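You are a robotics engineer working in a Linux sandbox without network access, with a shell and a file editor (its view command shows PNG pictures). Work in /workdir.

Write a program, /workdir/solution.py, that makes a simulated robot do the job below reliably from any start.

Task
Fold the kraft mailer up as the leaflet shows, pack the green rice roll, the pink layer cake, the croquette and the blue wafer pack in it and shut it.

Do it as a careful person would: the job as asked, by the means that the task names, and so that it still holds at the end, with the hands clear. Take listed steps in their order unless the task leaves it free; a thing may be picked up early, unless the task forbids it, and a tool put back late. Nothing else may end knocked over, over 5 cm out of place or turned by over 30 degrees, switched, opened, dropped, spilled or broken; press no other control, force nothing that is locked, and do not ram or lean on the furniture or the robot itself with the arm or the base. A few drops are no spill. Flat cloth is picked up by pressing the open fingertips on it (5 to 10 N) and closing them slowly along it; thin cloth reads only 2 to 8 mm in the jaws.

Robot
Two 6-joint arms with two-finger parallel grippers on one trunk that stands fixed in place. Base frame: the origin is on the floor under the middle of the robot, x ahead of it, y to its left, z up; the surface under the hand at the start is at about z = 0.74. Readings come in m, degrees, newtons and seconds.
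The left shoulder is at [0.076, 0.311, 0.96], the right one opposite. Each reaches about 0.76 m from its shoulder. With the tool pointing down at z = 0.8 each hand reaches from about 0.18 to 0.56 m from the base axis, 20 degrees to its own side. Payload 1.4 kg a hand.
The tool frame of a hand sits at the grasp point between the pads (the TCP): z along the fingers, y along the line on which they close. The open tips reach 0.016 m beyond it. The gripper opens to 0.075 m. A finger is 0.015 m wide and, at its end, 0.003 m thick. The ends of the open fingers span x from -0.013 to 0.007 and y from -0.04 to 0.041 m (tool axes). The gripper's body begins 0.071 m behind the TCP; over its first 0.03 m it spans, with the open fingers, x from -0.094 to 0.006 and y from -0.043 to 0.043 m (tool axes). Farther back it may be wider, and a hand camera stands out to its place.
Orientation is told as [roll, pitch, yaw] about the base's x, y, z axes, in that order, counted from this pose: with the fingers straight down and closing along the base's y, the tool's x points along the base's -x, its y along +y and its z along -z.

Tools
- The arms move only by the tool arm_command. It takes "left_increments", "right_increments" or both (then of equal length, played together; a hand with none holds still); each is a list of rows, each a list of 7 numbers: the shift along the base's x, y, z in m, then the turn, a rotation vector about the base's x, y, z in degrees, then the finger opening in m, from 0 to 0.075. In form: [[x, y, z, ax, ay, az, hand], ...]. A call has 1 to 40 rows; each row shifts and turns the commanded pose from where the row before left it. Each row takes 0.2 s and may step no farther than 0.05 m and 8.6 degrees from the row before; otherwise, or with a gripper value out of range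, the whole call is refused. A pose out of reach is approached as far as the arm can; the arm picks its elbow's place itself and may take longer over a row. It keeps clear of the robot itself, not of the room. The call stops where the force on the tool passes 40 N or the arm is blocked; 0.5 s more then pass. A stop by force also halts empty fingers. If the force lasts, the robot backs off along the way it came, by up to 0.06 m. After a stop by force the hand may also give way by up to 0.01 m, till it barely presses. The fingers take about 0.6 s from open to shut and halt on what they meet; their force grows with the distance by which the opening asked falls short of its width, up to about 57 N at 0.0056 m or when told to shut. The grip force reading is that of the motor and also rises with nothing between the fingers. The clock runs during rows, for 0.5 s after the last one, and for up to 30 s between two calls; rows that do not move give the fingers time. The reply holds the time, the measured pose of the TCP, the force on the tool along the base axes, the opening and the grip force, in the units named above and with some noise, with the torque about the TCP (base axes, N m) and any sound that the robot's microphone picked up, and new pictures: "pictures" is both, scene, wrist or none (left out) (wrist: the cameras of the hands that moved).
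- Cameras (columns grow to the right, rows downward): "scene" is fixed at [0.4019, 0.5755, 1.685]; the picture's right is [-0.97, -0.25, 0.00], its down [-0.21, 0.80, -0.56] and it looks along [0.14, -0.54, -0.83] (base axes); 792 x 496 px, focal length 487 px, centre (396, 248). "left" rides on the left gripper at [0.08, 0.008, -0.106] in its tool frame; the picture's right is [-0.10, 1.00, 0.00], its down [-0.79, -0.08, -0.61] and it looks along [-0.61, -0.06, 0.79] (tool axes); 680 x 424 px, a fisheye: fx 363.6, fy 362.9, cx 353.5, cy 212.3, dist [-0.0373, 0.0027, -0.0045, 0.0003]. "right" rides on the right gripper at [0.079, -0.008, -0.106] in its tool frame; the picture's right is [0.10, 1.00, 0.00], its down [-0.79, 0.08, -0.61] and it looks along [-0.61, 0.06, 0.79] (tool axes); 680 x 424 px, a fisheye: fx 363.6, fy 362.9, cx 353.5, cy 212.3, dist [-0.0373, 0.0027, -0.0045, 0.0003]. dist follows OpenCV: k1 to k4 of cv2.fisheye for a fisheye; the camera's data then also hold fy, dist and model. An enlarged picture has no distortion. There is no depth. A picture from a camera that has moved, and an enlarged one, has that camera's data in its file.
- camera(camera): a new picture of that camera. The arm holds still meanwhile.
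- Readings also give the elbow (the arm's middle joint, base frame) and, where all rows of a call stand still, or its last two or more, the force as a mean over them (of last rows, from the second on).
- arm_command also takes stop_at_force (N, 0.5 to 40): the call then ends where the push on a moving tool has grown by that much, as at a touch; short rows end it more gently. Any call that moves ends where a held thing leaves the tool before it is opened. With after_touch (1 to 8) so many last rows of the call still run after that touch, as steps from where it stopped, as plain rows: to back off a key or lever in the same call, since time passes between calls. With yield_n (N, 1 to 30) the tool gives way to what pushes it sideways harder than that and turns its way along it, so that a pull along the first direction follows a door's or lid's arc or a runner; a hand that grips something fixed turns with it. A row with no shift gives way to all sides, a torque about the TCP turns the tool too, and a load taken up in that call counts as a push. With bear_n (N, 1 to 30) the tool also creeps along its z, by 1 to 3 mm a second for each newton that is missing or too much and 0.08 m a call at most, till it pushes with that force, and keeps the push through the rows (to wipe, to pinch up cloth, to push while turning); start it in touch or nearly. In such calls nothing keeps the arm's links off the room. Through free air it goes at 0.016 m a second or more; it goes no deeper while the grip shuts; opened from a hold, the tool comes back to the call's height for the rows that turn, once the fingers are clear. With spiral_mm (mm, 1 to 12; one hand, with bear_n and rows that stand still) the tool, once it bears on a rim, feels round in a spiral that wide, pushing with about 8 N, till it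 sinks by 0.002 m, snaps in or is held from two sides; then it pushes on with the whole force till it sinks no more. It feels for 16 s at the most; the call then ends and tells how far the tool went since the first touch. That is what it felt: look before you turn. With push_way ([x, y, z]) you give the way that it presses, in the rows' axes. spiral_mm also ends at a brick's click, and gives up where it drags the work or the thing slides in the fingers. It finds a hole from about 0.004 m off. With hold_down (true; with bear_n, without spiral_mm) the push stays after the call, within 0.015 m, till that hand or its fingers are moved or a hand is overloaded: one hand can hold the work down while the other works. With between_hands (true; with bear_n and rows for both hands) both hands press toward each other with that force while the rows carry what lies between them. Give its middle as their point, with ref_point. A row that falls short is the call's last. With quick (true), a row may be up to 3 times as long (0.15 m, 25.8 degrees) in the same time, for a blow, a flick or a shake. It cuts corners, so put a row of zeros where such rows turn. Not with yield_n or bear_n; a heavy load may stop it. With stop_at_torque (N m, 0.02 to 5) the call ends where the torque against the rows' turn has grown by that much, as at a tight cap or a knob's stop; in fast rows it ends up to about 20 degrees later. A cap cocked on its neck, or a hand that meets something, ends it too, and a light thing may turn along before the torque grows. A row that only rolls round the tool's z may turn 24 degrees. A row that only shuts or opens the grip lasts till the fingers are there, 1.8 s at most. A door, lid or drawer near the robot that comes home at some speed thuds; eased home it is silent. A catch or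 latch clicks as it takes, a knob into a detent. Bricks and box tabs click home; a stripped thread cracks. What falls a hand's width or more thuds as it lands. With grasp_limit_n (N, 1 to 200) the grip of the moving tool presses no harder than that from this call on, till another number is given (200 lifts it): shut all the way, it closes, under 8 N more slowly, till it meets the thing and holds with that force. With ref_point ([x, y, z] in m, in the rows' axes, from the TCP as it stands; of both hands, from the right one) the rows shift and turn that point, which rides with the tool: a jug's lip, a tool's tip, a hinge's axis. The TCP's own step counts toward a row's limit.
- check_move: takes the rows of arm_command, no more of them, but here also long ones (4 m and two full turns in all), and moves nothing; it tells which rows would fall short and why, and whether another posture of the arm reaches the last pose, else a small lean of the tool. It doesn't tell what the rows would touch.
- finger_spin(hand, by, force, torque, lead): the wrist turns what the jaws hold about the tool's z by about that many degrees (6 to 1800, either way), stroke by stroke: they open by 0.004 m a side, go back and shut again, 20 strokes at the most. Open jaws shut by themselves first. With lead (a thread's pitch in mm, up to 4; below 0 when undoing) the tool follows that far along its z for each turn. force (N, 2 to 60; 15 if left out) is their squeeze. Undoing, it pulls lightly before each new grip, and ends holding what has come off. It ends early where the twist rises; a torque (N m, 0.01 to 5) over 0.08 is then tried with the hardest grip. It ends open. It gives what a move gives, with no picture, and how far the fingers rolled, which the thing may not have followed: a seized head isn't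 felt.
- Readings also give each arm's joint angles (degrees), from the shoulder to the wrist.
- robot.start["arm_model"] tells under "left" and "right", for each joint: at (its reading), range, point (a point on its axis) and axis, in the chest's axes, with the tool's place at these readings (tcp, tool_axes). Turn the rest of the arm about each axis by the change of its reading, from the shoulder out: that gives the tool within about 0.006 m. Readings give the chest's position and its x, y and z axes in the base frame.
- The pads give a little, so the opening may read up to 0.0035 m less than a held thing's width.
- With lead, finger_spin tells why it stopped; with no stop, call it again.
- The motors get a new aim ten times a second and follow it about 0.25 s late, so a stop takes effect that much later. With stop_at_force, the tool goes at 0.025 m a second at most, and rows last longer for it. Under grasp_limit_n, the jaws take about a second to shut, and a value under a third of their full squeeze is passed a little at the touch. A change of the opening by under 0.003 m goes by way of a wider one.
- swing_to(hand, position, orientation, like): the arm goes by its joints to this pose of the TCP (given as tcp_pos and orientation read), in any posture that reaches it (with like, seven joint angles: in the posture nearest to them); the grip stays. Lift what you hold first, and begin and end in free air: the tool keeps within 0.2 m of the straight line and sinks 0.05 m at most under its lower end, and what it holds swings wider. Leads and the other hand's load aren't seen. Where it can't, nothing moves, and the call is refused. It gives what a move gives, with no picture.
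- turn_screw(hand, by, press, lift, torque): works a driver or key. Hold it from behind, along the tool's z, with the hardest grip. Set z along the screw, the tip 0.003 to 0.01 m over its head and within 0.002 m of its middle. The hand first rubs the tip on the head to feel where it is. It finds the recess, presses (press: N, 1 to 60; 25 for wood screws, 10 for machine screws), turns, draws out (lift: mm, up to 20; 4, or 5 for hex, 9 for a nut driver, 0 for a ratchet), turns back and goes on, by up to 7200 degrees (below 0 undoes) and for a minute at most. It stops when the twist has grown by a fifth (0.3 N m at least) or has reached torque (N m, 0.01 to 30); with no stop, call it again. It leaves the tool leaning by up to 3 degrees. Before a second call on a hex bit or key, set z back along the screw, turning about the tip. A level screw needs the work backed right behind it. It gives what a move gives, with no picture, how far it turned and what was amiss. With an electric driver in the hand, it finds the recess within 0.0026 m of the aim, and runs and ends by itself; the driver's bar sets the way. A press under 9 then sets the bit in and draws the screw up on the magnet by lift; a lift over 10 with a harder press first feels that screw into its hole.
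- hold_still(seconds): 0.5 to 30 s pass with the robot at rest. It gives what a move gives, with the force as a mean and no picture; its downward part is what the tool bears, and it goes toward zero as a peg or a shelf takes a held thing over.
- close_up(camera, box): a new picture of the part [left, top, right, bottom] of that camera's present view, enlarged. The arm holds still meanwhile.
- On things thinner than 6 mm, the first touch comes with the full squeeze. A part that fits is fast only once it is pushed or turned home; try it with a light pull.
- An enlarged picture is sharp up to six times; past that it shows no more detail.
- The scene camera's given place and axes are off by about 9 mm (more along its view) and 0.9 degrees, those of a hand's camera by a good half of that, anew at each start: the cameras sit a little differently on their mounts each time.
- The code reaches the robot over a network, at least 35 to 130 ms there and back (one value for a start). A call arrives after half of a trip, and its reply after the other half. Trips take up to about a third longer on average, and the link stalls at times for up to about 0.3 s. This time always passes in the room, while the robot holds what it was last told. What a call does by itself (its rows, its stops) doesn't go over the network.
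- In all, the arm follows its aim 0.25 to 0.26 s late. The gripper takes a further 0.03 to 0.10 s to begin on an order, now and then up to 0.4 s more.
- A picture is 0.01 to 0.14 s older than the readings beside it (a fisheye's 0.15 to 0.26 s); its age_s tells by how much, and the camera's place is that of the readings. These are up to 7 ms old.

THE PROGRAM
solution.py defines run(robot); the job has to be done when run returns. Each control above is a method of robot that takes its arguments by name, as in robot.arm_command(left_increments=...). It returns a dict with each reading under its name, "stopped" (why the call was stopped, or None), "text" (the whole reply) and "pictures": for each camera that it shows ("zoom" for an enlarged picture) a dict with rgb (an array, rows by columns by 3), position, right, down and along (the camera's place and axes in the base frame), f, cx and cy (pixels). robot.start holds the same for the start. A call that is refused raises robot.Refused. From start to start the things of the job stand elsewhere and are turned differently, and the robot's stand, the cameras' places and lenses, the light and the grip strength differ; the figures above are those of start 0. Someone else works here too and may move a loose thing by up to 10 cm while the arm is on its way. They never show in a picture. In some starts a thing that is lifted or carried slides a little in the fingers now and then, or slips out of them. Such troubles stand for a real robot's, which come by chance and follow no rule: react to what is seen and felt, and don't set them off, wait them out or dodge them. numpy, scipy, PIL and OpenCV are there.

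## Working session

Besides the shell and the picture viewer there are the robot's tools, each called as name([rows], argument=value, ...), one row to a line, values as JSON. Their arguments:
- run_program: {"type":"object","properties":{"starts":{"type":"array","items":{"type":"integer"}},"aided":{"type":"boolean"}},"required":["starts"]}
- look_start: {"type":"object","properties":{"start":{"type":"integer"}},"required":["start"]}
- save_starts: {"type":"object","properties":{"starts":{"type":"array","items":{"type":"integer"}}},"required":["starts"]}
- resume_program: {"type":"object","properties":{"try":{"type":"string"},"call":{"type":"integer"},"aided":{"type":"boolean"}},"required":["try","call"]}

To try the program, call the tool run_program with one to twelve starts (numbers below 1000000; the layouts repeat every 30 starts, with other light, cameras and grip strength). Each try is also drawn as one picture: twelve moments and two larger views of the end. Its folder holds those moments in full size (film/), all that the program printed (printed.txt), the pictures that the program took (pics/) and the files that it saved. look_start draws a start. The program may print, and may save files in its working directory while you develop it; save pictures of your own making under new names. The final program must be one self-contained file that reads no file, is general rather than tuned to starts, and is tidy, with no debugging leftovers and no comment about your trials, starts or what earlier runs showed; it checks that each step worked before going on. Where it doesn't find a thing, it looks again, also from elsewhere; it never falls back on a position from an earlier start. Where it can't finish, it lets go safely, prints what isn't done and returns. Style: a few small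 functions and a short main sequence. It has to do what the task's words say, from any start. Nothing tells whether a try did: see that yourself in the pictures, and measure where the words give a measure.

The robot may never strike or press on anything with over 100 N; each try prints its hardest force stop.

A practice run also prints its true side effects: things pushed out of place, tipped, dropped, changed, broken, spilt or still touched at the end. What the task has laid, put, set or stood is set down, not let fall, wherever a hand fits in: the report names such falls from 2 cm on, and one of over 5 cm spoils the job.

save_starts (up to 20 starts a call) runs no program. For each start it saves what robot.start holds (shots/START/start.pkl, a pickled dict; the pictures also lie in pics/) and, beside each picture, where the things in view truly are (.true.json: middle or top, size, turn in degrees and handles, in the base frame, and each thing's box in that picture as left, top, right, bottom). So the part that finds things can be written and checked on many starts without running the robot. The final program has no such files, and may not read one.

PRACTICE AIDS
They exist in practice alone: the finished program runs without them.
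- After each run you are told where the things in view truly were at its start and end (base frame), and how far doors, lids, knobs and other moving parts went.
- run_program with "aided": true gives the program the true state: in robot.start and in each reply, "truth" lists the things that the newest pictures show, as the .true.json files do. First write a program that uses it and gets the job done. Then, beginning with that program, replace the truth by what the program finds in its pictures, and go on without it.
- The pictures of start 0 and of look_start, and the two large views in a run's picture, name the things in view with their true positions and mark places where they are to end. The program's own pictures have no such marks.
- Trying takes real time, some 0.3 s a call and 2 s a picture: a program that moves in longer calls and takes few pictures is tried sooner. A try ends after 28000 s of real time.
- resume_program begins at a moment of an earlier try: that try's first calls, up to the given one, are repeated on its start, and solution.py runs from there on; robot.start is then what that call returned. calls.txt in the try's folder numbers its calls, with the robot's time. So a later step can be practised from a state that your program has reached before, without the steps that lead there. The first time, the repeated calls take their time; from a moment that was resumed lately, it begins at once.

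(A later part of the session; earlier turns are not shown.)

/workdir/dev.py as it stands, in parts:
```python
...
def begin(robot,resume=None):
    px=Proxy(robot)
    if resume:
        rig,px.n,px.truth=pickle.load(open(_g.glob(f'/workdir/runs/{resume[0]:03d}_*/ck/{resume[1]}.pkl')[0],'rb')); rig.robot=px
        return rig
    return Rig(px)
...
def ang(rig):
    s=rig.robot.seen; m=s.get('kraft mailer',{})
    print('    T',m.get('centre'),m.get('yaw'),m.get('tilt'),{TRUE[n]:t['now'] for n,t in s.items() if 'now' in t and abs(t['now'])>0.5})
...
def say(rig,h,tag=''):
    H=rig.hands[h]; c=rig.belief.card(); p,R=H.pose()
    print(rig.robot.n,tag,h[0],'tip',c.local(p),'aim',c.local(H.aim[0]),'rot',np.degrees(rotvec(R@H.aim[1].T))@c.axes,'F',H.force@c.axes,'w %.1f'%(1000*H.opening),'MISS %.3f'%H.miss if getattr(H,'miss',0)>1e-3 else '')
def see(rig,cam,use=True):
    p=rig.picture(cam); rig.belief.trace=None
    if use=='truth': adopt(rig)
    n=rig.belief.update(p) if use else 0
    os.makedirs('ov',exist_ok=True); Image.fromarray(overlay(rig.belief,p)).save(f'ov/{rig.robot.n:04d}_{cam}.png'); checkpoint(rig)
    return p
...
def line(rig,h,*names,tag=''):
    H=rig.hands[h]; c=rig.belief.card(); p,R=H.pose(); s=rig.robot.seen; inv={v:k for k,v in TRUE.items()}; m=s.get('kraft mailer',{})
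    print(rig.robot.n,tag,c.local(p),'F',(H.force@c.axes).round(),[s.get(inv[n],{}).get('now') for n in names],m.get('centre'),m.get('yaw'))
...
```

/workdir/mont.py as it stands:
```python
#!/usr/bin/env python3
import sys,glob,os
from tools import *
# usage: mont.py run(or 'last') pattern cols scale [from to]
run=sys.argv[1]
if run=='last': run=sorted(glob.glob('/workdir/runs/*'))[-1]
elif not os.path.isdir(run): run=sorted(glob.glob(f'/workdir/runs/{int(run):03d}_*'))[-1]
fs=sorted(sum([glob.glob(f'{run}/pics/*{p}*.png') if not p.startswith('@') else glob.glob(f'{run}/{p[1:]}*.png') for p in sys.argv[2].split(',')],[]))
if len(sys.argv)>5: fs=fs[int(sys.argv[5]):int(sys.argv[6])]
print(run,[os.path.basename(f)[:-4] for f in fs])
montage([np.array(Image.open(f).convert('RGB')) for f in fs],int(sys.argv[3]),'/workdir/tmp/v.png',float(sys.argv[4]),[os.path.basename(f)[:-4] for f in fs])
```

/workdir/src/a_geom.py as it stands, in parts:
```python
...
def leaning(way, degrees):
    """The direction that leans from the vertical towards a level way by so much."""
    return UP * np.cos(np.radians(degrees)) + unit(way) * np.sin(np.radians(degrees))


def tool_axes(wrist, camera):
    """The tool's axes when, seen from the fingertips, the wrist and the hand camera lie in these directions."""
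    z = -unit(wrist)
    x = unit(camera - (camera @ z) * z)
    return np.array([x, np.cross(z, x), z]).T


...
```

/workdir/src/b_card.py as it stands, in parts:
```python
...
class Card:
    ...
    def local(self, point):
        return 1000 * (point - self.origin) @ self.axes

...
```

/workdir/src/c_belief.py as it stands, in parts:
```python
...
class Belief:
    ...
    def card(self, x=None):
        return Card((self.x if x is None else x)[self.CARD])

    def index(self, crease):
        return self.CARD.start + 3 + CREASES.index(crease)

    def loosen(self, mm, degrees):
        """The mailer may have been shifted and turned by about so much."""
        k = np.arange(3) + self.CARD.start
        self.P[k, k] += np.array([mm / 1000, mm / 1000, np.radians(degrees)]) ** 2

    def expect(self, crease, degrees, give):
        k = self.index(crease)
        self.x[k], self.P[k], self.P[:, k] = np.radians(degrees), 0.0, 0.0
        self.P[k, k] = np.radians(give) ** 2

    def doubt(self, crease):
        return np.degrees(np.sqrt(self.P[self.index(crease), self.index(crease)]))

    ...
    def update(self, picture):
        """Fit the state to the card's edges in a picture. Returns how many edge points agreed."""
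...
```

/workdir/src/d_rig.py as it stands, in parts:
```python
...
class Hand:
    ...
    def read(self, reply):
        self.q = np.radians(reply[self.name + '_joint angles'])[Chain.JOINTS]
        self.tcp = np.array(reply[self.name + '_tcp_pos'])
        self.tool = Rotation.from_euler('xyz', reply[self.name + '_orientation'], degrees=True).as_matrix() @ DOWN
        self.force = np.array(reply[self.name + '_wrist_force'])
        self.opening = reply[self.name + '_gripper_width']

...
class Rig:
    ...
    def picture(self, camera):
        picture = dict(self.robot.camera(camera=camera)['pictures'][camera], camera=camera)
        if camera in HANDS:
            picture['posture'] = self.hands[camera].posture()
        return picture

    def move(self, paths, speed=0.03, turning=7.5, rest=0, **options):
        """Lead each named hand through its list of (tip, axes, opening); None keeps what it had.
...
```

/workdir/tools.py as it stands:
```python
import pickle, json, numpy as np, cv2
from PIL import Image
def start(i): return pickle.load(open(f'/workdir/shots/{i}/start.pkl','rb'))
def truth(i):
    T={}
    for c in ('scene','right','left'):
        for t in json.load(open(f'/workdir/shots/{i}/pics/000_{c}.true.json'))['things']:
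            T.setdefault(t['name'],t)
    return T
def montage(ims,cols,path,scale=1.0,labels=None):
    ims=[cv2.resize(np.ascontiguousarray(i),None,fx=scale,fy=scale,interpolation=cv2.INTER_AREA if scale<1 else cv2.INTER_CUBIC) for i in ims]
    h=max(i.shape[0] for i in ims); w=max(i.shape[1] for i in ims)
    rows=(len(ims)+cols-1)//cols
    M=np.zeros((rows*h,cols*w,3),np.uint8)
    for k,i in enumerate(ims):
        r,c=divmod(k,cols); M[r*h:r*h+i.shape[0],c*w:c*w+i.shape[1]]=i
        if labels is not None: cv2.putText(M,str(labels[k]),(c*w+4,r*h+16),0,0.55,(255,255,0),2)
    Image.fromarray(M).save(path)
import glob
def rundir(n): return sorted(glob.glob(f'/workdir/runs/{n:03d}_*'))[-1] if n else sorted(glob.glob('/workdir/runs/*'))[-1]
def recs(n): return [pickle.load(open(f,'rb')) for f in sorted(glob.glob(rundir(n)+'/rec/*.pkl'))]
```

```bash
cd /workdir; cat > solution.py <<'EOF'
import sys
sys.path.insert(0,'/workdir')
from dev import *
def run(robot):
    rig=begin(robot,(34,33))
    for h,o,v0,s,hv,u,names,levers in (('right','left',-119,-1,35,30,['front wall'],[61]),):
        B=rig.belief.card(); H=rig.hands[h]; out=B.way(0,s)
        def pose(d,z,tilt,w,fwd=0,down=0):
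            R=tool_axes(leaning(out,tilt),-B.way(1,0)); y=R[:,1]*np.sign(R[:,1]@out)
            return B.at(u,v0+s*d,z+dz)-y*w/2,R,w,-out*fwd-UP*down
        def attempt(tilt,w,fwd,down,rows):
            P=lambda d,z,*a:pose(d,z,tilt,w,*a)
            off=B.local(P(0,0)[0])
            rig.move({h:[P(8,10),P(7,5),P(7,1),P(7,0,0,2),P(6,0,2,4),P(2,0,4,4),P(-2,0,5,4),P(-3,0,5,4),P(-2,0,fwd,down),P(0,0,fwd,down)]}); p0=B.local(H.pose()[0])-off
            rig.move({h:[P(0,10*(k+1)/rows,fwd,0) for k in range(rows)]},speed=0.05); p1=B.local(H.pose()[0])-off
            rig.picture(h); S=rig.robot.seen; a=[S.get(n,{}).get('now',0) for n in names]
            lift=np.radians(a)@levers
            return lift,'%.0f/%.0f>%.0f/%.0f:%.1f'%(s*p0[1],p0[2],s*p1[1],p1[2],lift)
        for par in ((5,0.04,8,15,2),(5,0.04,5,15,2),(5,0.04,12,15,2),(3,0.05,8,15,2),(5,0.04,8,4,2),(5,0.04,8,4,6),(10,0.04,8,15,2),(10,0.04,5,4,2),(5,0,8,15,2),(0,0,8,15,2),(42,0,8,15,2),(25,0,5,15,1)):
            dz=0; rig.move({h:[pose(12,z,*par[:2]) for z in (20,10,6,2,-2,-6)]},rest=1); dz=(B.local(H.pose()[0])-B.local(pose(12,0,*par[:2])[0]))[2]+1
            rig.picture(h)
            res=['%.1f'%dz,rig.robot.seen['front wall']['now']]
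            for k in range(3):
                lift,t=attempt(*par); res.append(t)
                if lift>4: break
            m=rig.robot.seen.get('kraft mailer',{}); print(par,*res,m.get('centre'),m.get('yaw'))
            rig.move({h:[pose(22,12,*par[:2]),pose(22,30,10,0),pose(-10,30,10,0),pose(-10,8,10,0),pose(-10,3,10,0),pose(-10,-2,10,0),pose(-10,-10,10,0),pose(-10,25,10,0),pose(12,25,10,0)]})
            rig.belief.loosen(3,1); see(rig,h); B=rig.belief.card()
EOF
```

```text
(no output)
```

resume_program(try="034_start15", call=33, aided=true)

```text
start 15: the program ran to its end; ended at 266 s after 138 calls; force stops 2, the hardest at 40 N; side effects: order box is still touched; picture: runs/036_start15/film.png
truly, at the start (base frame, m): kraft mailer middle [0.432, 0.083, 0.741], turned -72.0 degrees; green rice roll middle [0.443, 0.393, 0.754], turned -84.0 degrees; kraft mailer inside top [0.436, 0.085, 0.742], turned -72.0 degrees; pink layer cake middle [0.523, 0.396, 0.754], turned -93.0 degrees; croquette middle [0.41, -0.343, 0.754], turned 159.0 degrees; blue wafer pack middle [0.385, -0.419, 0.753], turned 168.0 degrees; kraft mailer left outer wall middle [0.394, 0.2, 0.741], turned to -0.0 degrees (shut 90.0, open 0.0); kraft mailer left front ear middle [0.313, 0.166, 0.741], turned to -0.0 degrees (shut 90.0, open 0.0); kraft mailer left wall top middle [0.384, 0.232, 0.741], turned to 0.0 degrees (shut 90.0, open 0.0); kraft mailer left inner wall middle [0.374, 0.263, 0.741], turned to 0.0 degrees (shut 90.0, open 0.0); kraft mailer right front ear middle [0.384, -0.053, 0.741], turned to -0.0 degrees (shut 90.0, open 0.0); kraft mailer front wall middle [0.348, 0.056, 0.741], turned to 0.0 degrees (shut 90.0, open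 0.0); kraft mailer left back ear middle [0.48, 0.22, 0.741], turned to 0.0 degrees (shut 90.0, open 0.0); kraft mailer back wall middle [0.517, 0.111, 0.741], turned to -0.0 degrees (shut 90.0, open 0.0); kraft mailer right wall top middle [0.48, -0.065, 0.741], turned to 0.0 degrees (shut 90.0, open 0.0); kraft mailer right inner wall middle [0.49, -0.096, 0.741], turned to 0.0 degrees (shut 90.0, open 0.0)
truly, at the end (base frame, m): kraft mailer middle [0.367, -0.058, 0.741], turned -10.0 degrees; green rice roll middle [0.443, 0.393, 0.754], turned -84.0 degrees; kraft mailer inside top [0.368, -0.054, 0.742], turned -10.0 degrees; pink layer cake middle [0.523, 0.396, 0.754], turned -93.0 degrees; croquette middle [0.41, -0.343, 0.754], turned 159.0 degrees; blue wafer pack middle [0.385, -0.419, 0.753], turned 168.0 degrees; kraft mailer back wall middle [0.382, 0.03, 0.741], turned to 0.0 degrees (shut 90.0, open 0.0); kraft mailer front wall middle [0.352, -0.145, 0.741], turned to -0.1 degrees (shut 90.0, open 0.0); kraft mailer right outer wall middle [0.488, -0.078, 0.741], turned to 0.0 degrees (shut 90.0, open 0.0); kraft mailer right back ear middle [0.495, 0.009, 0.741], turned to 0.6 degrees (shut 90.0, open 0.0); kraft mailer right front ear middle [0.466, -0.163, 0.741], turned to 0.2 degrees (shut 90.0, open 0.0); kraft mailer right wall top middle [0.521, -0.084, 0.741], turned to -0.0 degrees (shut 90.0, open 0.0); kraft mailer lid middle [0.397, 0.117, 0.741], turned to -0.0 degrees (shut 90.0, open 0.0); kraft mailer left back ear middle [0.268, 0.048, 0.741], turned to 0.3 degrees (shut 90.0, open 0.0); kraft mailer left front ear middle [0.239, -0.124, 0.741], turned to -0.0 degrees (shut 90.0, open 0.0); kraft mailer left outer wall middle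 [0.246, -0.037, 0.741], turned to -0.0 degrees (shut 90.0, open 0.0)
truly, parts that move: kraft mailer left outer wall turns from 90 (shut) to 0 (open) degrees: -0 at the start, -0 to -0 on the way, -0 at the end; kraft mailer left front ear turns from 90 (shut) to 0 (open) degrees: -0 at the start, -0 to -0 on the way, -0 at the end; kraft mailer left wall top turns from 90 (shut) to 0 (open) degrees: 0 at the start, 0 to 0 on the way, 0 at the end; kraft mailer left inner wall turns from 90 (shut) to 0 (open) degrees: 0 at the start, 0 to 0 on the way, 0 at the end; kraft mailer right front ear turns from 90 (shut) to 0 (open) degrees: -0 at the start, -0 to 0.3 on the way, 0.2 at the end; kraft mailer front wall turns from 90 (shut) to 0 (open) degrees: 0 at the start, -0.2 to 14.9 on the way, -0.1 at the end; kraft mailer left back ear turns from 90 (shut) to 0 (open) degrees: 0 at the start, 0 to 0.4 on the way, 0.3 at the end; kraft mailer back wall turns from 90 (shut) to 0 (open) degrees: -0 at the start, -0 to 0.1 on the way, 0 at the end
(5, 0.04, 8, 15, 2) 2.6 0.2 -6/-2>-30/21:0.6 -6/-2>-7/13:14.1 [0.366, -0.069, 0.741] -9.0
(5, 0.04, 5, 15, 2) 1.8 -0.0 -5/-2>-17/17:0.0 -4/-2>-18/17:0.0 -4/-2>-19/17:0.0 [0.366, -0.069, 0.741] -9.0
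(5, 0.04, 12, 15, 2) 1.8 -0.0 -8/-1>-46/28:0.4 -9/-1>-11/16:15.9 [0.366, -0.068, 0.741] -10.0
(3, 0.05, 8, 15, 2) 2.0 -0.0 -7/-2>-28/21:1.1 -7/-2>-9/14:14.2 [0.365, -0.068, 0.741] -10.0
(5, 0.04, 8, 4, 2) 2.1 -0.0 -7/-0>-28/21:0.9 -8/-0>-9/13:13.6 [0.365, -0.068, 0.741] -10.0
(5, 0.04, 8, 4, 6) 2.3 -0.0 -7/-0>-31/21:1.3 -7/-1>-9/14:14.9 [0.365, -0.068, 0.741] -10.0
(10, 0.04, 8, 15, 2) 2.1 -0.0 -5/-2>-27/22:1.3 -6/-2>-8/13:13.3 [0.365, -0.068, 0.741] -10.0
(10, 0.04, 5, 4, 2) 2.3 -0.0 -6/-0>-17/17:0.1 -6/-1>-18/17:0.1 -6/-1>-18/18:0.0 [0.365, -0.068, 0.741] -10.0
(5, 0, 8, 15, 2) 1.6 -0.0 -4/-2>-25/17:0.0 -4/-2>-26/18:0.2 -4/-2>-27/19:0.0 [0.365, -0.067, 0.741] -10.0
(0, 0, 8, 15, 2) 1.4 -0.0 -4/-2>-24/14:0.0 -4/-2>-30/18:0.0 -5/-2>-6/12:12.2 [0.365, -0.067, 0.741] -10.0
  ! 151 stopped in row 9 (right hand): the force on the tool passed its limit at 40 N (the readings are from after the stop); the commanded pose is now the measured one stopped in row 9 (right hand): the force on the tool passed its limit at 40 N (the readings are from after the stop); the commanded pose is now the measured one
  ! 154 stopped in row 10 (right hand): the force on the tool passed its limit at 40 N (the readings are from after the stop); the commanded pose is now the measured one stopped in row 10 (right hand): the force on the tool passed its limit at 40 N (the readings are from after the stop); the commanded pose is now the measured one
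(42, 0, 8, 15, 2) 1.1 -0.0 -1/-3>-17/21:0.0 -4/4>-15/18:0.0 1/1>-17/21:0.0 [0.365, -0.067, 0.741] -10.0
(25, 0, 5, 15, 1) 2.0 -0.0 -8/-1>-16/18:-0.2 -10/-1>-17/17:-0.2 -11/-1>-16/17:-0.2 [0.367, -0.058, 0.741] -10.0
```

```bash
cd /workdir; cat > src/g_walls.py <<'EOF'


# ---------------------------------------------------------------- front and back wall

class Hinge:
    """Places and directions about a crease of the base that runs across the level way `out`."""

    def __init__(self, point, out):
        self.point, self.out = point, out

    def way(self, degrees):
        return leaning(self.out, 90 - degrees)

    def at(self, degrees, lever, behind=0.0):
        """The place so many mm from the crease along a flap at this angle, and so many behind the flap."""
        return self.point + (lever * self.way(degrees) + behind * self.way(degrees - 90)) / 1000


def look(rig, *cameras):
    return sum(rig.belief.update(rig.picture(camera)) for camera in cameras)


def press_on(rig, name, point, axes, force):
    """Set a hand's shut fingertips down on a point and keep them pressing there."""
    wrist = -axes[:, 2]
    rig.move({name: [(point + UP * 0.1, axes, 0.0), (point + UP * 0.012, None, None)]}, speed=0.045)
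    rig.move({name: [(point - UP * 0.006, None, None)]}, speed=0.004)
    rig.move({name: [(point, None, None, -force * UP)]})


def lift_off(rig, name, height=0.1):
    tip = rig.hands[name].pose()[0]
    rig.move({name: [(tip, None, None), (tip + UP * height, None, None)]}, speed=0.04)


def scoop(rig, name, hinge, length, angle):
    """Catch the edge of a flap that lies flat with one finger's pad, and raise the flap by an angle."""
    hand, gap, force = rig.hands[name], 0.04, 10.0

    def pad(point, lean, push=np.zeros(3)):
        axes = tool_axes(leaning(hinge.out, lean), np.cross(UP, hinge.out) * SIDE[name])
        return point - hinge.way(-lean) * gap / 2, axes, gap, push

    def beside(off, z, forward=0.0, down=0.0):
        return pad(hinge.at(0, length + off, -z), 5, -forward * hinge.out - down * UP)

    rig.move({name: [beside(12, 80), beside(12, 12)]}, speed=0.045)
    for attempt in range(8):
        rig.move({name: [beside(8, 10), beside(8, 5), beside(8, 1), beside(8, -1, 0, 2), beside(6, -1, 2, 4),
                         beside(2, -1, 4, 4), beside(-2, -1, 5, 4), beside(-2, -1, 7, 4), beside(0, -1, force, 4)]})
        before = hand.pose()[0]
        rig.move({name: [beside(0, 4, force), beside(0, 9, force)]})
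        flown = (before - hand.pose()[0]) @ hinge.out
        print('   scoop', attempt, round(1000 * flown))
        if flown < 0.01:
            break
    first = np.degrees(12 / length)
    rig.move({name: [pad(hinge.at(first, length - 5), 20, -6 * hinge.out)]
              + [pad(hinge.at(a, length - 20), 38) for a in np.linspace(first + 5, angle, 5)]}, speed=0.02)
    rig.move({name: [pad(hinge.at(angle - 10, length - 20), 38), pad(hinge.at(angle - 15, length + 25), 38)]})


def sweep(rig, name, hinge, stations):
    """Push a wall round its crease with the shut fingers, through stations of angle, lever and lean."""
    path = []
    for a, b in zip(stations, stations[1:]):
        for angle, lever, lean in np.linspace(a, b, 2 + int(abs(b[0] - a[0]) / 10))[bool(path):]:
            axes = tool_axes(leaning(hinge.out, lean), np.cross(UP, hinge.out) * SIDE[name])
            push = hinge.way(angle + 90) * np.interp(angle, [20, 60, 160], [0, 130, 200]) / lever
            path.append((hinge.at(angle, lever, 3), axes, 0.0, push))
    rig.move({name: path}, speed=0.025)
EOF
cat > solution.py <<'EOF'
import sys
sys.path.insert(0,'/workdir')
from dev import *
def run(robot):
    rig=begin(robot,(32,28)); b=rig.belief
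    c=b.card(); out=c.way(0,-1); hinge=Hinge(c.at(30,-58,0.8),out)
    press_on(rig,'left',c.at(30,45,1.6),tool_axes(leaning(-out,40),-c.way(1,0)),20)
    say(rig,'left')
    b.loosen(2,0.5); see(rig,'right'); c=b.card(); hinge=Hinge(c.at(30,-58,0.8),c.way(0,-1))
    scoop(rig,'right',hinge,61,55)
    b.expect('front',20,10); b.loosen(2,0.5); see(rig,'right'); ang(rig); print(b.card().angle['front'],b.doubt('front'))
    st=[(8,80,40),(12,45,40),(60,45,40),(90,45,35),(120,45,30),(140,45,25),(155,45,20)]
    for a in zip(st,st[1:]):
        sweep(rig,'right',hinge,a); see(rig,'right',False); line(rig,'right','front',tag=str(a[1]))
    sweep(rig,'right',hinge,[(155,45,20),(60,45,30),(45,80,30)])
    b.expect('front',82,10); b.loosen(2,0.5); see(rig,'right'); ang(rig); print(b.card().angle['front'],b.doubt('front'))
EOF
```

```text
(no output)
```

resume_program(try="032_start15", call=28, aided=true)

```text
start 15: the program ran to its end; ended at 93 s after 26 calls; force stops 0; side effects: order box is still touched; picture: runs/037_start15/film.png
truly, at the start (base frame, m): kraft mailer middle [0.432, 0.083, 0.741], turned -72.0 degrees; green rice roll middle [0.443, 0.393, 0.754], turned -84.0 degrees; kraft mailer inside top [0.436, 0.085, 0.742], turned -72.0 degrees; pink layer cake middle [0.523, 0.396, 0.754], turned -93.0 degrees; croquette middle [0.41, -0.343, 0.754], turned 159.0 degrees; blue wafer pack middle [0.385, -0.419, 0.753], turned 168.0 degrees; kraft mailer left outer wall middle [0.394, 0.2, 0.741], turned to -0.0 degrees (shut 90.0, open 0.0); kraft mailer left front ear middle [0.313, 0.166, 0.741], turned to -0.0 degrees (shut 90.0, open 0.0); kraft mailer left wall top middle [0.384, 0.232, 0.741], turned to 0.0 degrees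 (shut 90.0, open 0.0); kraft mailer left inner wall middle [0.374, 0.263, 0.741], turned to 0.0 degrees (shut 90.0, open 0.0); kraft mailer right front ear middle [0.384, -0.053, 0.741], turned to -0.0 degrees (shut 90.0, open 0.0); kraft mailer front wall middle [0.348, 0.056, 0.741], turned to 0.0 degrees (shut 90.0, open 0.0); kraft mailer left back ear middle [0.48, 0.22, 0.741], turned to 0.0 degrees (shut 90.0, open 0.0); kraft mailer back wall middle [0.517, 0.111, 0.741], turned to -0.0 degrees (shut 90.0, open 0.0); kraft mailer right wall top middle [0.48, -0.065, 0.741], turned to 0.0 degrees (shut 90.0, open 0.0); kraft mailer right inner wall middle [0.49, -0.096, 0.741], turned to 0.0 degrees (shut 90.0, open 0.0)
truly, at the end (base frame, m): kraft mailer middle [0.365, -0.068, 0.741], turned -11.0 degrees; green rice roll middle [0.443, 0.393, 0.754], turned -84.0 degrees; kraft mailer inside top [0.366, -0.065, 0.742], turned -11.0 degrees; pink layer cake middle [0.523, 0.396, 0.754], turned -93.0 degrees; croquette middle [0.41, -0.343, 0.754], turned 159.0 degrees; blue wafer pack middle [0.385, -0.419, 0.753], turned 168.0 degrees; kraft mailer back wall middle [0.382, 0.019, 0.741], turned to 0.0 degrees (shut 90.0, open 0.0); kraft mailer right back ear middle [0.495, -0.004, 0.741], turned to 0.7 degrees (shut 90.0, open 0.0); kraft mailer front wall middle [0.349, -0.156, 0.741], turned to 0.1 degrees (shut 90.0, open 0.0); kraft mailer right outer wall middle [0.486, -0.091, 0.741], turned to 0.1 degrees (shut 90.0, open 0.0); kraft mailer right front ear middle [0.462, -0.176, 0.741], turned to 0.2 degrees (shut 90.0, open 0.0); kraft mailer lid middle [0.398, 0.105, 0.741], turned to -0.0 degrees (shut 90.0, open 0.0); kraft mailer right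 wall top middle [0.519, -0.097, 0.741], turned to -0.0 degrees (shut 90.0, open 0.0); kraft mailer right lid wing middle [0.503, 0.087, 0.741], turned to 1.0 degrees (shut 90.0, open 0.0); kraft mailer left back ear middle [0.268, 0.039, 0.741], turned to 0.6 degrees (shut 90.0, open 0.0); kraft mailer right inner wall middle [0.551, -0.104, 0.741], turned to 0.0 degrees (shut 90.0, open 0.0)
truly, parts that move: kraft mailer left outer wall turns from 90 (shut) to 0 (open) degrees: -0 at the start, -0 to -0 on the way, -0 at the end; kraft mailer left front ear turns from 90 (shut) to 0 (open) degrees: -0 at the start, -0.2 to -0 on the way, -0.2 at the end; kraft mailer left wall top turns from 90 (shut) to 0 (open) degrees: 0 at the start, 0 to 0 on the way, 0 at the end; kraft mailer left inner wall turns from 90 (shut) to 0 (open) degrees: 0 at the start, 0 to 0 on the way, 0 at the end; kraft mailer right front ear turns from 90 (shut) to 0 (open) degrees: -0 at the start, -0 to 0.3 on the way, 0.2 at the end; kraft mailer front wall turns from 90 (shut) to 0 (open) degrees: 0 at the start, 0 to 13.5 on the way, 0.1 at the end; kraft mailer left back ear turns from 90 (shut) to 0 (open) degrees: 0 at the start, 0 to 0.7 on the way, 0.6 at the end; kraft mailer back wall turns from 90 (shut) to 0 (open) degrees: -0 at the start, -0 to 7.9 on the way, 0 at the end
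31  l tip [28.3 44.5 -3.2] aim [30.  45.   1.6] rot [-0.2  0.1 -0.1] F [ 3.7 -0.7 17. ] w 0.0 
   scoop 0 38
   scoop 1 1
    T [0.365, -0.068, 0.741] -11.0 0 {'back ear R': 0.7, 'wing R': 1.0, 'back ear L': 0.7}
-0.8721946578486225 1.4572414543805259
42 (12, 45, 40) [ 35.1 -99.8   5.7] F [-0. -1. -2.] [0.1] [0.365, -0.068, 0.741] -11.0
44 (60, 45, 40) [ 38.4 -71.5  46.7] F [ 1. -1. -3.] [0.1] [0.365, -0.068, 0.741] -11.0
46 (90, 45, 35) [ 35.3 -47.1  53.5] F [-3. -1. -0.] [0.1] [0.365, -0.068, 0.741] -11.0
48 (120, 45, 30) [ 32.9 -27.8  42.1] F [-2. -1. -0.] [0.1] [0.365, -0.068, 0.741] -11.0
50 (140, 45, 25) [ 30.8 -19.5  28.1] F [-3. -1.  0.] [0.1] [0.365, -0.068, 0.741] -11.0
52 (155, 45, 20) [ 30.8 -16.   15.7] F [-1. -1.  1.] [0.1] [0.365, -0.068, 0.741] -11.0
    T [0.365, -0.068, 0.741] -11.0 0 {'back ear R': 0.7, 'wing R': 1.0, 'back ear L': 0.6}
82.0 10.0
```

```bash
cd /workdir; python3 - <<'EOF'
s=open('src/g_walls.py').read()
a=s.index("    first = np.degrees(12 / length)"); b=s.index("def sweep(")
s=s[:a]+'''    first = np.degrees(10 / length)
    for a, lean, lever, push in ((first, 20, 0, 10), (first, 35, 0, 10), (first + 10, 38, -10, 8), (first + 20, 38, -15, 4), (first + 30, 38, -20, 0), (angle, 38, -20, 0)):
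        rig.move({name: [pad(hinge.at(a, length + lever), lean, -push * hinge.way(a))]}, speed=0.02)
        see(rig, name, False); line(rig, name, 'front', 'back', tag=str((round(a), lean, lever, push)))
    rig.move({name: [pad(hinge.at(angle - 10, length - 20), 38), pad(hinge.at(angle - 15, length + 25), 38)]})


'''+s[b:]
open('src/g_walls.py','w').write(s)
s=open('solution.py').read()
s=s.replace("c.at(30,45,1.6)","c.at(30,15,1.6)").replace("leaning(-out,40)","leaning(-out,45)")
open('solution.py','w').write(s)
EOF
```

```text
(no output)
```

resume_program(try="032_start15", call=28, aided=true)

```text
start 15: the program ran to its end; ended at 99 s after 37 calls; force stops 0; side effects: order box is still touched; picture: runs/038_start15/film.png
truly, at the start (base frame, m): kraft mailer middle [0.432, 0.083, 0.741], turned -72.0 degrees; green rice roll middle [0.443, 0.393, 0.754], turned -84.0 degrees; kraft mailer inside top [0.436, 0.085, 0.742], turned -72.0 degrees; pink layer cake middle [0.523, 0.396, 0.754], turned -93.0 degrees; croquette middle [0.41, -0.343, 0.754], turned 159.0 degrees; blue wafer pack middle [0.385, -0.419, 0.753], turned 168.0 degrees; kraft mailer left outer wall middle [0.394, 0.2, 0.741], turned to -0.0 degrees (shut 90.0, open 0.0); kraft mailer left front ear middle [0.313, 0.166, 0.741], turned to -0.0 degrees (shut 90.0, open 0.0); kraft mailer left wall top middle [0.384, 0.232, 0.741], turned to 0.0 degrees (shut 90.0, open 0.0); kraft mailer left inner wall middle [0.374, 0.263, 0.741], turned to 0.0 degrees (shut 90.0, open 0.0); kraft mailer right front ear middle [0.384, -0.053, 0.741], turned to -0.0 degrees (shut 90.0, open 0.0); kraft mailer front wall middle [0.348, 0.056, 0.741], turned to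 0.0 degrees (shut 90.0, open 0.0); kraft mailer left back ear middle [0.48, 0.22, 0.741], turned to 0.0 degrees (shut 90.0, open 0.0); kraft mailer back wall middle [0.517, 0.111, 0.741], turned to -0.0 degrees (shut 90.0, open 0.0); kraft mailer right wall top middle [0.48, -0.065, 0.741], turned to 0.0 degrees (shut 90.0, open 0.0); kraft mailer right inner wall middle [0.49, -0.096, 0.741], turned to 0.0 degrees (shut 90.0, open 0.0)
truly, at the end (base frame, m): kraft mailer middle [0.367, -0.071, 0.741], turned -10.0 degrees; green rice roll middle [0.443, 0.393, 0.754], turned -84.0 degrees; kraft mailer inside top [0.368, -0.067, 0.742], turned -10.0 degrees; pink layer cake middle [0.523, 0.396, 0.754], turned -93.0 degrees; croquette middle [0.41, -0.343, 0.754], turned 159.0 degrees; blue wafer pack middle [0.385, -0.419, 0.753], turned 168.0 degrees; kraft mailer back wall middle [0.383, 0.017, 0.741], turned to 0.0 degrees (shut 90.0, open 0.0); kraft mailer front wall middle [0.356, -0.134, 0.771], turned to 79.0 degrees (shut 90.0, open 0.0); kraft mailer right outer wall middle [0.488, -0.092, 0.741], turned to 0.0 degrees (shut 90.0, open 0.0); kraft mailer right back ear middle [0.496, -0.005, 0.741], turned to 0.7 degrees (shut 90.0, open 0.0); kraft mailer right front ear middle [0.469, -0.156, 0.769], turned to -5.4 degrees (shut 90.0, open 0.0); kraft mailer right wall top middle [0.521, -0.098, 0.741], turned to 0.0 degrees (shut 90.0, open 0.0); kraft mailer lid middle [0.398, 0.103, 0.741], turned to -0.1 degrees (shut 90.0, open 0.0); kraft mailer right inner wall middle [0.554, -0.104, 0.741], turned to 0.0 degrees (shut 90.0, open 0.0); kraft mailer right lid wing middle [0.503, 0.086, 0.741], turned to 1.0 degrees (shut 90.0, open 0.0);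 kraft mailer left front ear middle [0.243, -0.116, 0.769], turned to -5.4 degrees (shut 90.0, open 0.0)
truly, parts that move: kraft mailer left outer wall turns from 90 (shut) to 0 (open) degrees: -0 at the start, -0 to -0 on the way, -0 at the end; kraft mailer left front ear turns from 90 (shut) to 0 (open) degrees: -0 at the start, -16.8 to -0 on the way, -5.4 at the end; kraft mailer left wall top turns from 90 (shut) to 0 (open) degrees: 0 at the start, 0 to 0 on the way, 0 at the end; kraft mailer left inner wall turns from 90 (shut) to 0 (open) degrees: 0 at the start, 0 to 0 on the way, 0 at the end; kraft mailer right front ear turns from 90 (shut) to 0 (open) degrees: -0 at the start, -16.8 to 0.3 on the way, -5.4 at the end; kraft mailer front wall turns from 90 (shut) to 0 (open) degrees: 0 at the start, 0 to 147 on the way, 79 at the end; kraft mailer left back ear turns from 90 (shut) to 0 (open) degrees: 0 at the start, 0 to 0.4 on the way, 0.4 at the end; kraft mailer back wall turns from 90 (shut) to 0 (open) degrees: -0 at the start, -0 to -0 on the way, 0 at the end
31  l tip [29.8 13.3 -2.7] aim [30.  15.   1.6] rot [-0.5 -0.3 -0.1] F [ 4.1 -0.9 16.2] w 0.0 
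   scoop 0 38
   scoop 1 2
39 (9, 20, 0, 10) [ 25.7 -98.8  17.6] F [ 3. -6.  0.] [13.2, 0.0] [0.367, -0.072, 0.741] -10.0
41 (9, 35, 0, 10) [  26.1 -100.2   20.5] F [-2. -6.  4.] [12.5, 0.0] [0.367, -0.072, 0.741] -10.0
43 (19, 38, -10, 8) [  25.9 -101.4   18.6] F [-3. -8.  2.] [12.4, 0.0] [0.367, -0.071, 0.741] -10.0
45 (29, 38, -15, 4) [  27.1 -100.3   21.6] F [-6. -6.  0.] [15.7, 0.0] [0.367, -0.071, 0.741] -10.0
47 (39, 38, -20, 0) [ 27.5 -96.4  24.9] F [ 3. -5. -4.] [21.0, 0.0] [0.367, -0.071, 0.741] -10.0
49 (55, 38, -20, 0) [ 28.8 -82.   36.7] F [ 1. -4. -0.] [40.4, 0.0] [0.367, -0.071, 0.741] -10.0
    T [0.367, -0.071, 0.741] -10.0 0 {'front': 15.7, 'back ear R': 0.7, 'wing R': 1.0}
14.795767315878356 1.0207981038391105
53 (12, 45, 40) [  35.  -110.6    2.6] F [-2. -7.  5.] [13.5] [0.367, -0.071, 0.741] -10.0
55 (60, 45, 40) [ 35.6 -78.5  42.5] F [-1. -3. -1.] [62.5] [0.367, -0.071, 0.741] -10.0
57 (90, 45, 35) [ 34.9 -54.5  48.2] F [-2. -2. -1.] [91.6] [0.367, -0.071, 0.741] -10.0
59 (120, 45, 30) [ 34.4 -29.   44.7] F [-4. -3.  4.] [122.2] [0.367, -0.071, 0.741] -10.0
61 (140, 45, 25) [ 33.7 -17.4  35.2] F [-7. -5.  5.] [139.1] [0.367, -0.071, 0.741] -10.0
63 (155, 45, 20) [ 33.5 -12.8  29.4] F [-5. -6. 10.] [146.7] [0.367, -0.071, 0.741] -10.0
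    T [0.367, -0.071, 0.741] -10.0 0 {'front': 79.0, 'back ear R': 0.7, 'front ear R': -5.4, 'wing R': 1.0, 'front ear L': -5.4}
82.0 10.0
```

```bash
cd /workdir; python3 mont.py last @ov/ 3 0.55 5 20
```

```text
/workdir/runs/038_start15 ['0047_right', '0049_right', '0051_right', '0053_right', '0055_right', '0057_right', '0059_right', '0061_right', '0063_right', '0065_right']
```

View /workdir/tmp/v.png

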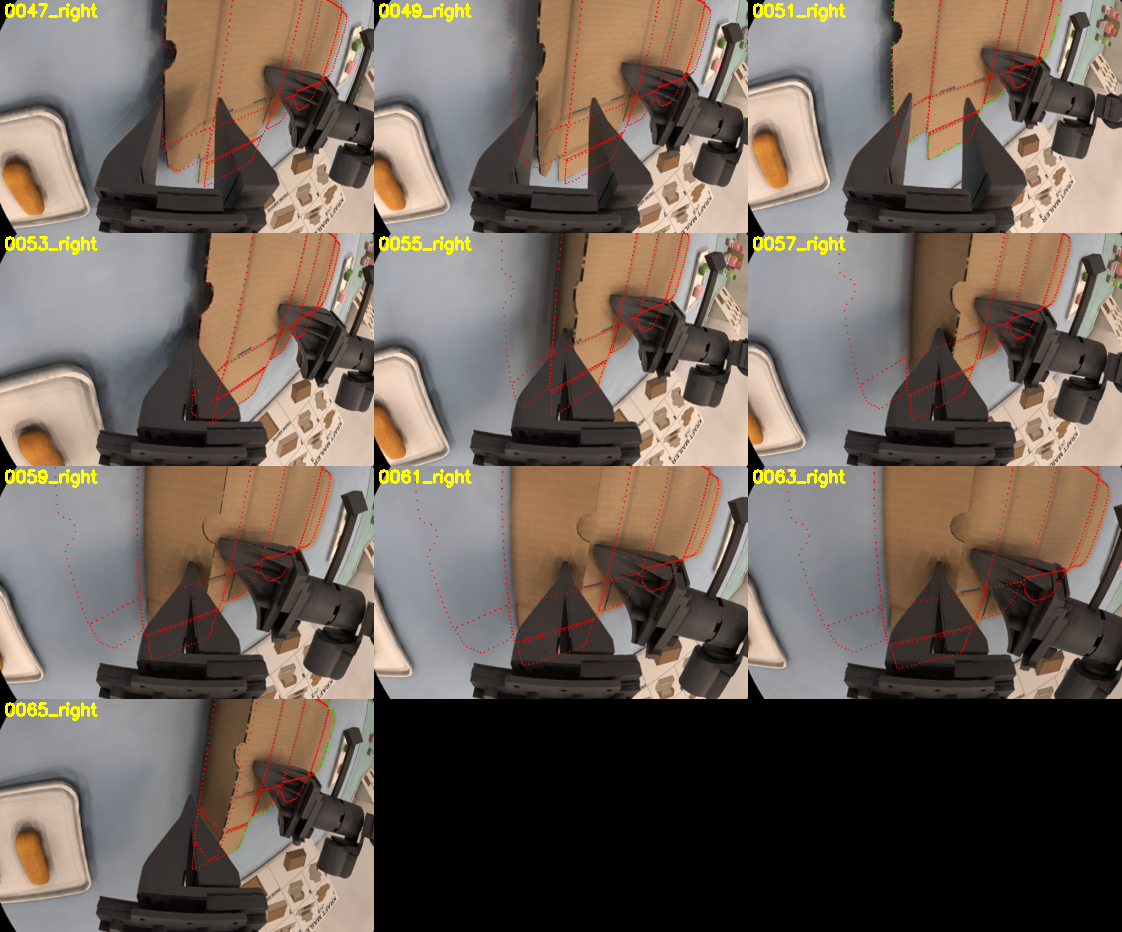

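```bash
cd /workdir; python3 - <<'EOF'
s=open('src/g_walls.py').read()
a=s.index("    first = np.degrees(10 / length)"); b=s.index("def sweep(")
s=s[:a]+'''    first = np.degrees(10 / length)
    rig.move({name: [pad(hinge.at(first, length), 35, -force * hinge.out)]
              + [pad(hinge.at(a, length - 15), 38, hinge.way(a + 90) * 150 / length - 2 * hinge.out)
                 for a in np.linspace(2 * first, angle, 5)]}, speed=0.02)
    rig.move({name: [pad(hinge.at(angle - 15, length - 15), 38), pad(hinge.at(angle - 20, length + 25), 38)]})


'''+s[b:]
open('src/g_walls.py','w').write(s)
EOF
cat > solution.py <<'EOF'
import sys
sys.path.insert(0,'/workdir')
from dev import *
def run(robot):
    rig=begin(robot,(38,65)); b=rig.belief
    c=b.card(); out=c.way(0,1); cam=-c.way(1,0)
    rig.move({'right':[(c.at(30,-100,110),None,None)]})
    lift_off(rig,'left')
    rig.move({'left':[(c.at(0,300,90),tool_axes(leaning(out,5),cam),0.04)]},speed=0.045)
    press_on(rig,'right',c.at(0,-20,1.6),tool_axes(leaning(-out,8),cam),20)
    say(rig,'right')
    b.loosen(2,0.5); see(rig,'left'); c=b.card(); hinge=Hinge(c.at(0,58,0.8),c.way(0,1)); ang(rig)
    scoop(rig,'left',hinge,232.7,55)
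    b.expect('back',20,10); b.expect('lid',0,3); b.loosen(2,0.5); see(rig,'left'); ang(rig); print(b.card().angle['back'],b.doubt('back'))
    st=[(25,260,55),(8,255,55),(10,210,55),(55,210,55),(70,170,55),(75,45,50),(105,45,35),(60,45,40)]
    for a in zip(st,st[1:]):
        sweep(rig,'left',hinge,a); see(rig,'left',False); line(rig,'left','back','lid','tuck',tag=str(a[1]))
    lift_off(rig,'right')
    press_on(rig,'right',c.at(0,-64,0),tool_axes(leaning(-out,50),cam),8)
    say(rig,'right')
    st=[(60,45,40),(90,45,35),(120,45,30),(140,45,25),(165,45,20),(70,45,35),(55,80,35)]
    for a in zip(st,st[1:]):
        sweep(rig,'left',hinge,a); see(rig,'left',False); line(rig,'left','back','lid','tuck',tag=str(a[1]))
    see(rig,'scene',False); ang(rig)
EOF
```

```text
(no output)
```

resume_program(try="038_start15", call=65, aided=true)

```text
start 15: the program ran to its end; ended at 153 s after 44 calls; force stops 0; side effects: order box front is still touched; order box flap is still touched; picture: runs/039_start15/film.png
truly, at the start (base frame, m): kraft mailer middle [0.432, 0.083, 0.741], turned -72.0 degrees; green rice roll middle [0.443, 0.393, 0.754], turned -84.0 degrees; kraft mailer inside top [0.436, 0.085, 0.742], turned -72.0 degrees; pink layer cake middle [0.523, 0.396, 0.754], turned -93.0 degrees; croquette middle [0.41, -0.343, 0.754], turned 159.0 degrees; blue wafer pack middle [0.385, -0.419, 0.753], turned 168.0 degrees; kraft mailer left outer wall middle [0.394, 0.2, 0.741], turned to -0.0 degrees (shut 90.0, open 0.0); kraft mailer left front ear middle [0.313, 0.166, 0.741], turned to -0.0 degrees (shut 90.0, open 0.0); kraft mailer left wall top middle [0.384, 0.232, 0.741], turned to 0.0 degrees (shut 90.0, open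 0.0); kraft mailer left inner wall middle [0.374, 0.263, 0.741], turned to 0.0 degrees (shut 90.0, open 0.0); kraft mailer right front ear middle [0.384, -0.053, 0.741], turned to -0.0 degrees (shut 90.0, open 0.0); kraft mailer front wall middle [0.348, 0.056, 0.741], turned to 0.0 degrees (shut 90.0, open 0.0); kraft mailer left back ear middle [0.48, 0.22, 0.741], turned to 0.0 degrees (shut 90.0, open 0.0); kraft mailer back wall middle [0.517, 0.111, 0.741], turned to -0.0 degrees (shut 90.0, open 0.0); kraft mailer right wall top middle [0.48, -0.065, 0.741], turned to 0.0 degrees (shut 90.0, open 0.0); kraft mailer right inner wall middle [0.49, -0.096, 0.741], turned to 0.0 degrees (shut 90.0, open 0.0)
truly, at the end (base frame, m): kraft mailer middle [0.339, -0.122, 0.741], turned -18.0 degrees; green rice roll middle [0.443, 0.393, 0.754], turned -84.0 degrees; kraft mailer inside top [0.34, -0.118, 0.742], turned -18.0 degrees; pink layer cake middle [0.523, 0.396, 0.754], turned -93.0 degrees; kraft mailer lid middle [0.38, 0.002, 0.836], turned to 1.4 degrees (shut 90.0, open 0.0); kraft mailer front wall middle [0.324, -0.169, 0.77], turned to 105.7 degrees (shut 90.0, open 0.0); kraft mailer back wall middle [0.363, -0.048, 0.766], turned to 52.0 degrees (shut 90.0, open 0.0); kraft mailer tuck flap middle [0.395, 0.049, 0.904], turned to 0.6 degrees (shut 90.0, open 0.0); kraft mailer left lid wing middle [0.278, 0.036, 0.837], turned to 0.4 degrees (shut 90.0, open 0.0); kraft mailer right front ear middle [0.432, -0.207, 0.77], turned to -5.4 degrees (shut 90.0, open 0.0); kraft mailer right outer wall middle [0.456, -0.16, 0.741], turned to 0.2 degrees (shut 90.0, open 0.0); kraft mailer right lid wing middle [0.481, -0.031, 0.837], turned to 0.8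 degrees (shut 90.0, open 0.0); kraft mailer right back ear middle [0.472, -0.086, 0.765], turned to 0.7 degrees (shut 90.0, open 0.0); kraft mailer left front ear middle [0.214, -0.136, 0.77], turned to -5.4 degrees (shut 90.0, open 0.0); kraft mailer left back ear middle [0.253, -0.014, 0.764], turned to 0.3 degrees (shut 90.0, open 0.0); kraft mailer left outer wall middle [0.222, -0.083, 0.741], turned to -0.2 degrees (shut 90.0, open 0.0)
truly, parts that move: kraft mailer left outer wall turns from 90 (shut) to 0 (open) degrees: -0 at the start, -0.2 to -0 on the way, -0.2 at the end; kraft mailer left front ear turns from 90 (shut) to 0 (open) degrees: -0 at the start, -16.8 to -0 on the way, -5.4 at the end; kraft mailer left wall top turns from 90 (shut) to 0 (open) degrees: 0 at the start, -0.1 to 0 on the way, -0.1 at the end; kraft mailer left inner wall turns from 90 (shut) to 0 (open) degrees: 0 at the start, 0 to 0 on the way, 0 at the end; kraft mailer right front ear turns from 90 (shut) to 0 (open) degrees: -0 at the start, -16.8 to 0.3 on the way, -5.4 at the end; kraft mailer front wall turns from 90 (shut) to 0 (open) degrees: 0 at the start, 0 to 147 on the way, 105.7 at the end; kraft mailer left back ear turns from 90 (shut) to 0 (open) degrees: 0 at the start, 0 to 0.4 on the way, 0.3 at the end; kraft mailer back wall turns from 90 (shut) to 0 (open) degrees: -0 at the start, -0 to 103.1 on the way, 52 at the end
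71  r tip [ -1.7 -21.8   0.6] aim [  0.  -20.    1.6] rot [-0.5  0.3 -0.1] F [ 2.   1.5 18.2] w 0.0 
    T [0.367, -0.071, 0.741] -10.0 0 {'front': 79.0, 'front ear R': -5.4, 'front ear L': -5.4, 'back ear R': 0.7}
   scoop 0 0
    T [0.367, -0.072, 0.741] -10.0 0 {'front': 79.0, 'back': 10.1, 'front ear R': -5.4, 'front ear L': -5.4, 'tuck': 1.2, 'back ear R': 0.7}
9.936914995013103 0.976281700646007
80 (8, 255, 55) [ -0.3 309.   33.2] F [-3. -2.  1.] [10.1, -1.3, 1.2] [0.367, -0.072, 0.741] -10.0
82 (10, 210, 55) [ -1.  262.9  34.9] F [ 4.  3. -2.] [14.4, -0.2, 1.4] [0.367, -0.072, 0.741] -10.0
84 (55, 210, 55) [  0.  178.7 170.2] F [ 7.  5. -1.] [47.7, 9.7, 1.9] [0.367, -0.072, 0.741] -10.0
86 (70, 170, 55) [ -0.6 117.5 162.9] F [3. 2. 2.] [61.9, 12.2, 1.4] [0.367, -0.072, 0.741] -10.0
88 (75, 45, 50) [-1.7 62.  62.8] F [-4.  4.  7.] [85.3, -0.3, None] [0.367, -0.072, 0.741] -10.0
90 (105, 45, 35) [-2.5 44.9 47.1] F [-1.  3.  0.] [103.1, 0.1, None] [0.367, -0.072, 0.741] -10.0
92 (60, 45, 40) [-0.2 71.5 47.6] F [ 2. -1.  0.] [72.7, 1.0, None] [0.367, -0.072, 0.741] -10.0
96  r tip [  2.2 -40.7  45.1] aim [  1.6 -65.9   0. ] rot [10.5  1.7  2.6] F [-0.5  6.  19.6] w 0.0 
98 (90, 45, 35) [-0.8 47.4 55.6] F [-2. -0.  0.] [64.1, 1.4, 0.6] [0.339, -0.12, 0.741] -18.0
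100 (120, 45, 30) [-4.4 27.8 40.8] F [-8.  4.  2.] [72.8, 2.0, None] [0.339, -0.12, 0.741] -18.0
102 (140, 45, 25) [-5.7 20.  26.4] F [-8.  5.  1.] [78.8, 2.0, None] [0.339, -0.12, 0.741] -18.0
104 (165, 45, 20) [-5.3 18.7  3.9] F [-6.  4.  1.] [83.4, 2.0, None] [0.339, -0.121, 0.741] -18.0
106 (70, 45, 35) [-1.2 63.4 50. ] F [-2. -0. -0.] [57.6, 1.7, 0.6] [0.339, -0.121, 0.741] -18.0
108 (55, 80, 35) [-1.2 99.1 69.1] F [ 3. -1. -2.] [52.0, 1.4, 0.6] [0.339, -0.122, 0.741] -18.0
    T [0.339, -0.122, 0.741] -18.0 0 {'lid': 1.4, 'front': 105.7, 'back': 52.0, 'tuck': 0.6, 'front ear R': -5.4, 'wing R': 0.8, 'back ear R': 0.7}
```

```bash
cd /workdir; cat > solution.py <<'EOF'
import sys
sys.path.insert(0,'/workdir')
from dev import *
def run(robot):
    rig=begin(robot,(39,92)); b=rig.belief
    c=b.card(); out=c.way(0,1); cam=-c.way(1,0); hinge=Hinge(c.at(0,58,0.8),out)
    sweep(rig,'left',hinge,[(60,45,40),(25,50,55)])
    lift_off(rig,'right')
    b.expect('back',52,10); b.loosen(2,0.5); see(rig,'right'); ang(rig); print(b.card().angle['back'],b.doubt('back'))
    press_on(rig,'right',c.at(0,-65,0),tool_axes(leaning(-out,50),cam),8)
    say(rig,'right')
    st=[(25,50,55),(60,45,40),(90,45,35),(120,45,30),(140,45,25),(165,45,20),(70,45,35),(55,80,35)]
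    for a in zip(st,st[1:]):
        sweep(rig,'left',hinge,a); see(rig,'left',False); line(rig,'left','back','lid','tuck',tag=str(a[1]))
    see(rig,'scene',False); ang(rig)
EOF
```

```text
(no output)
```

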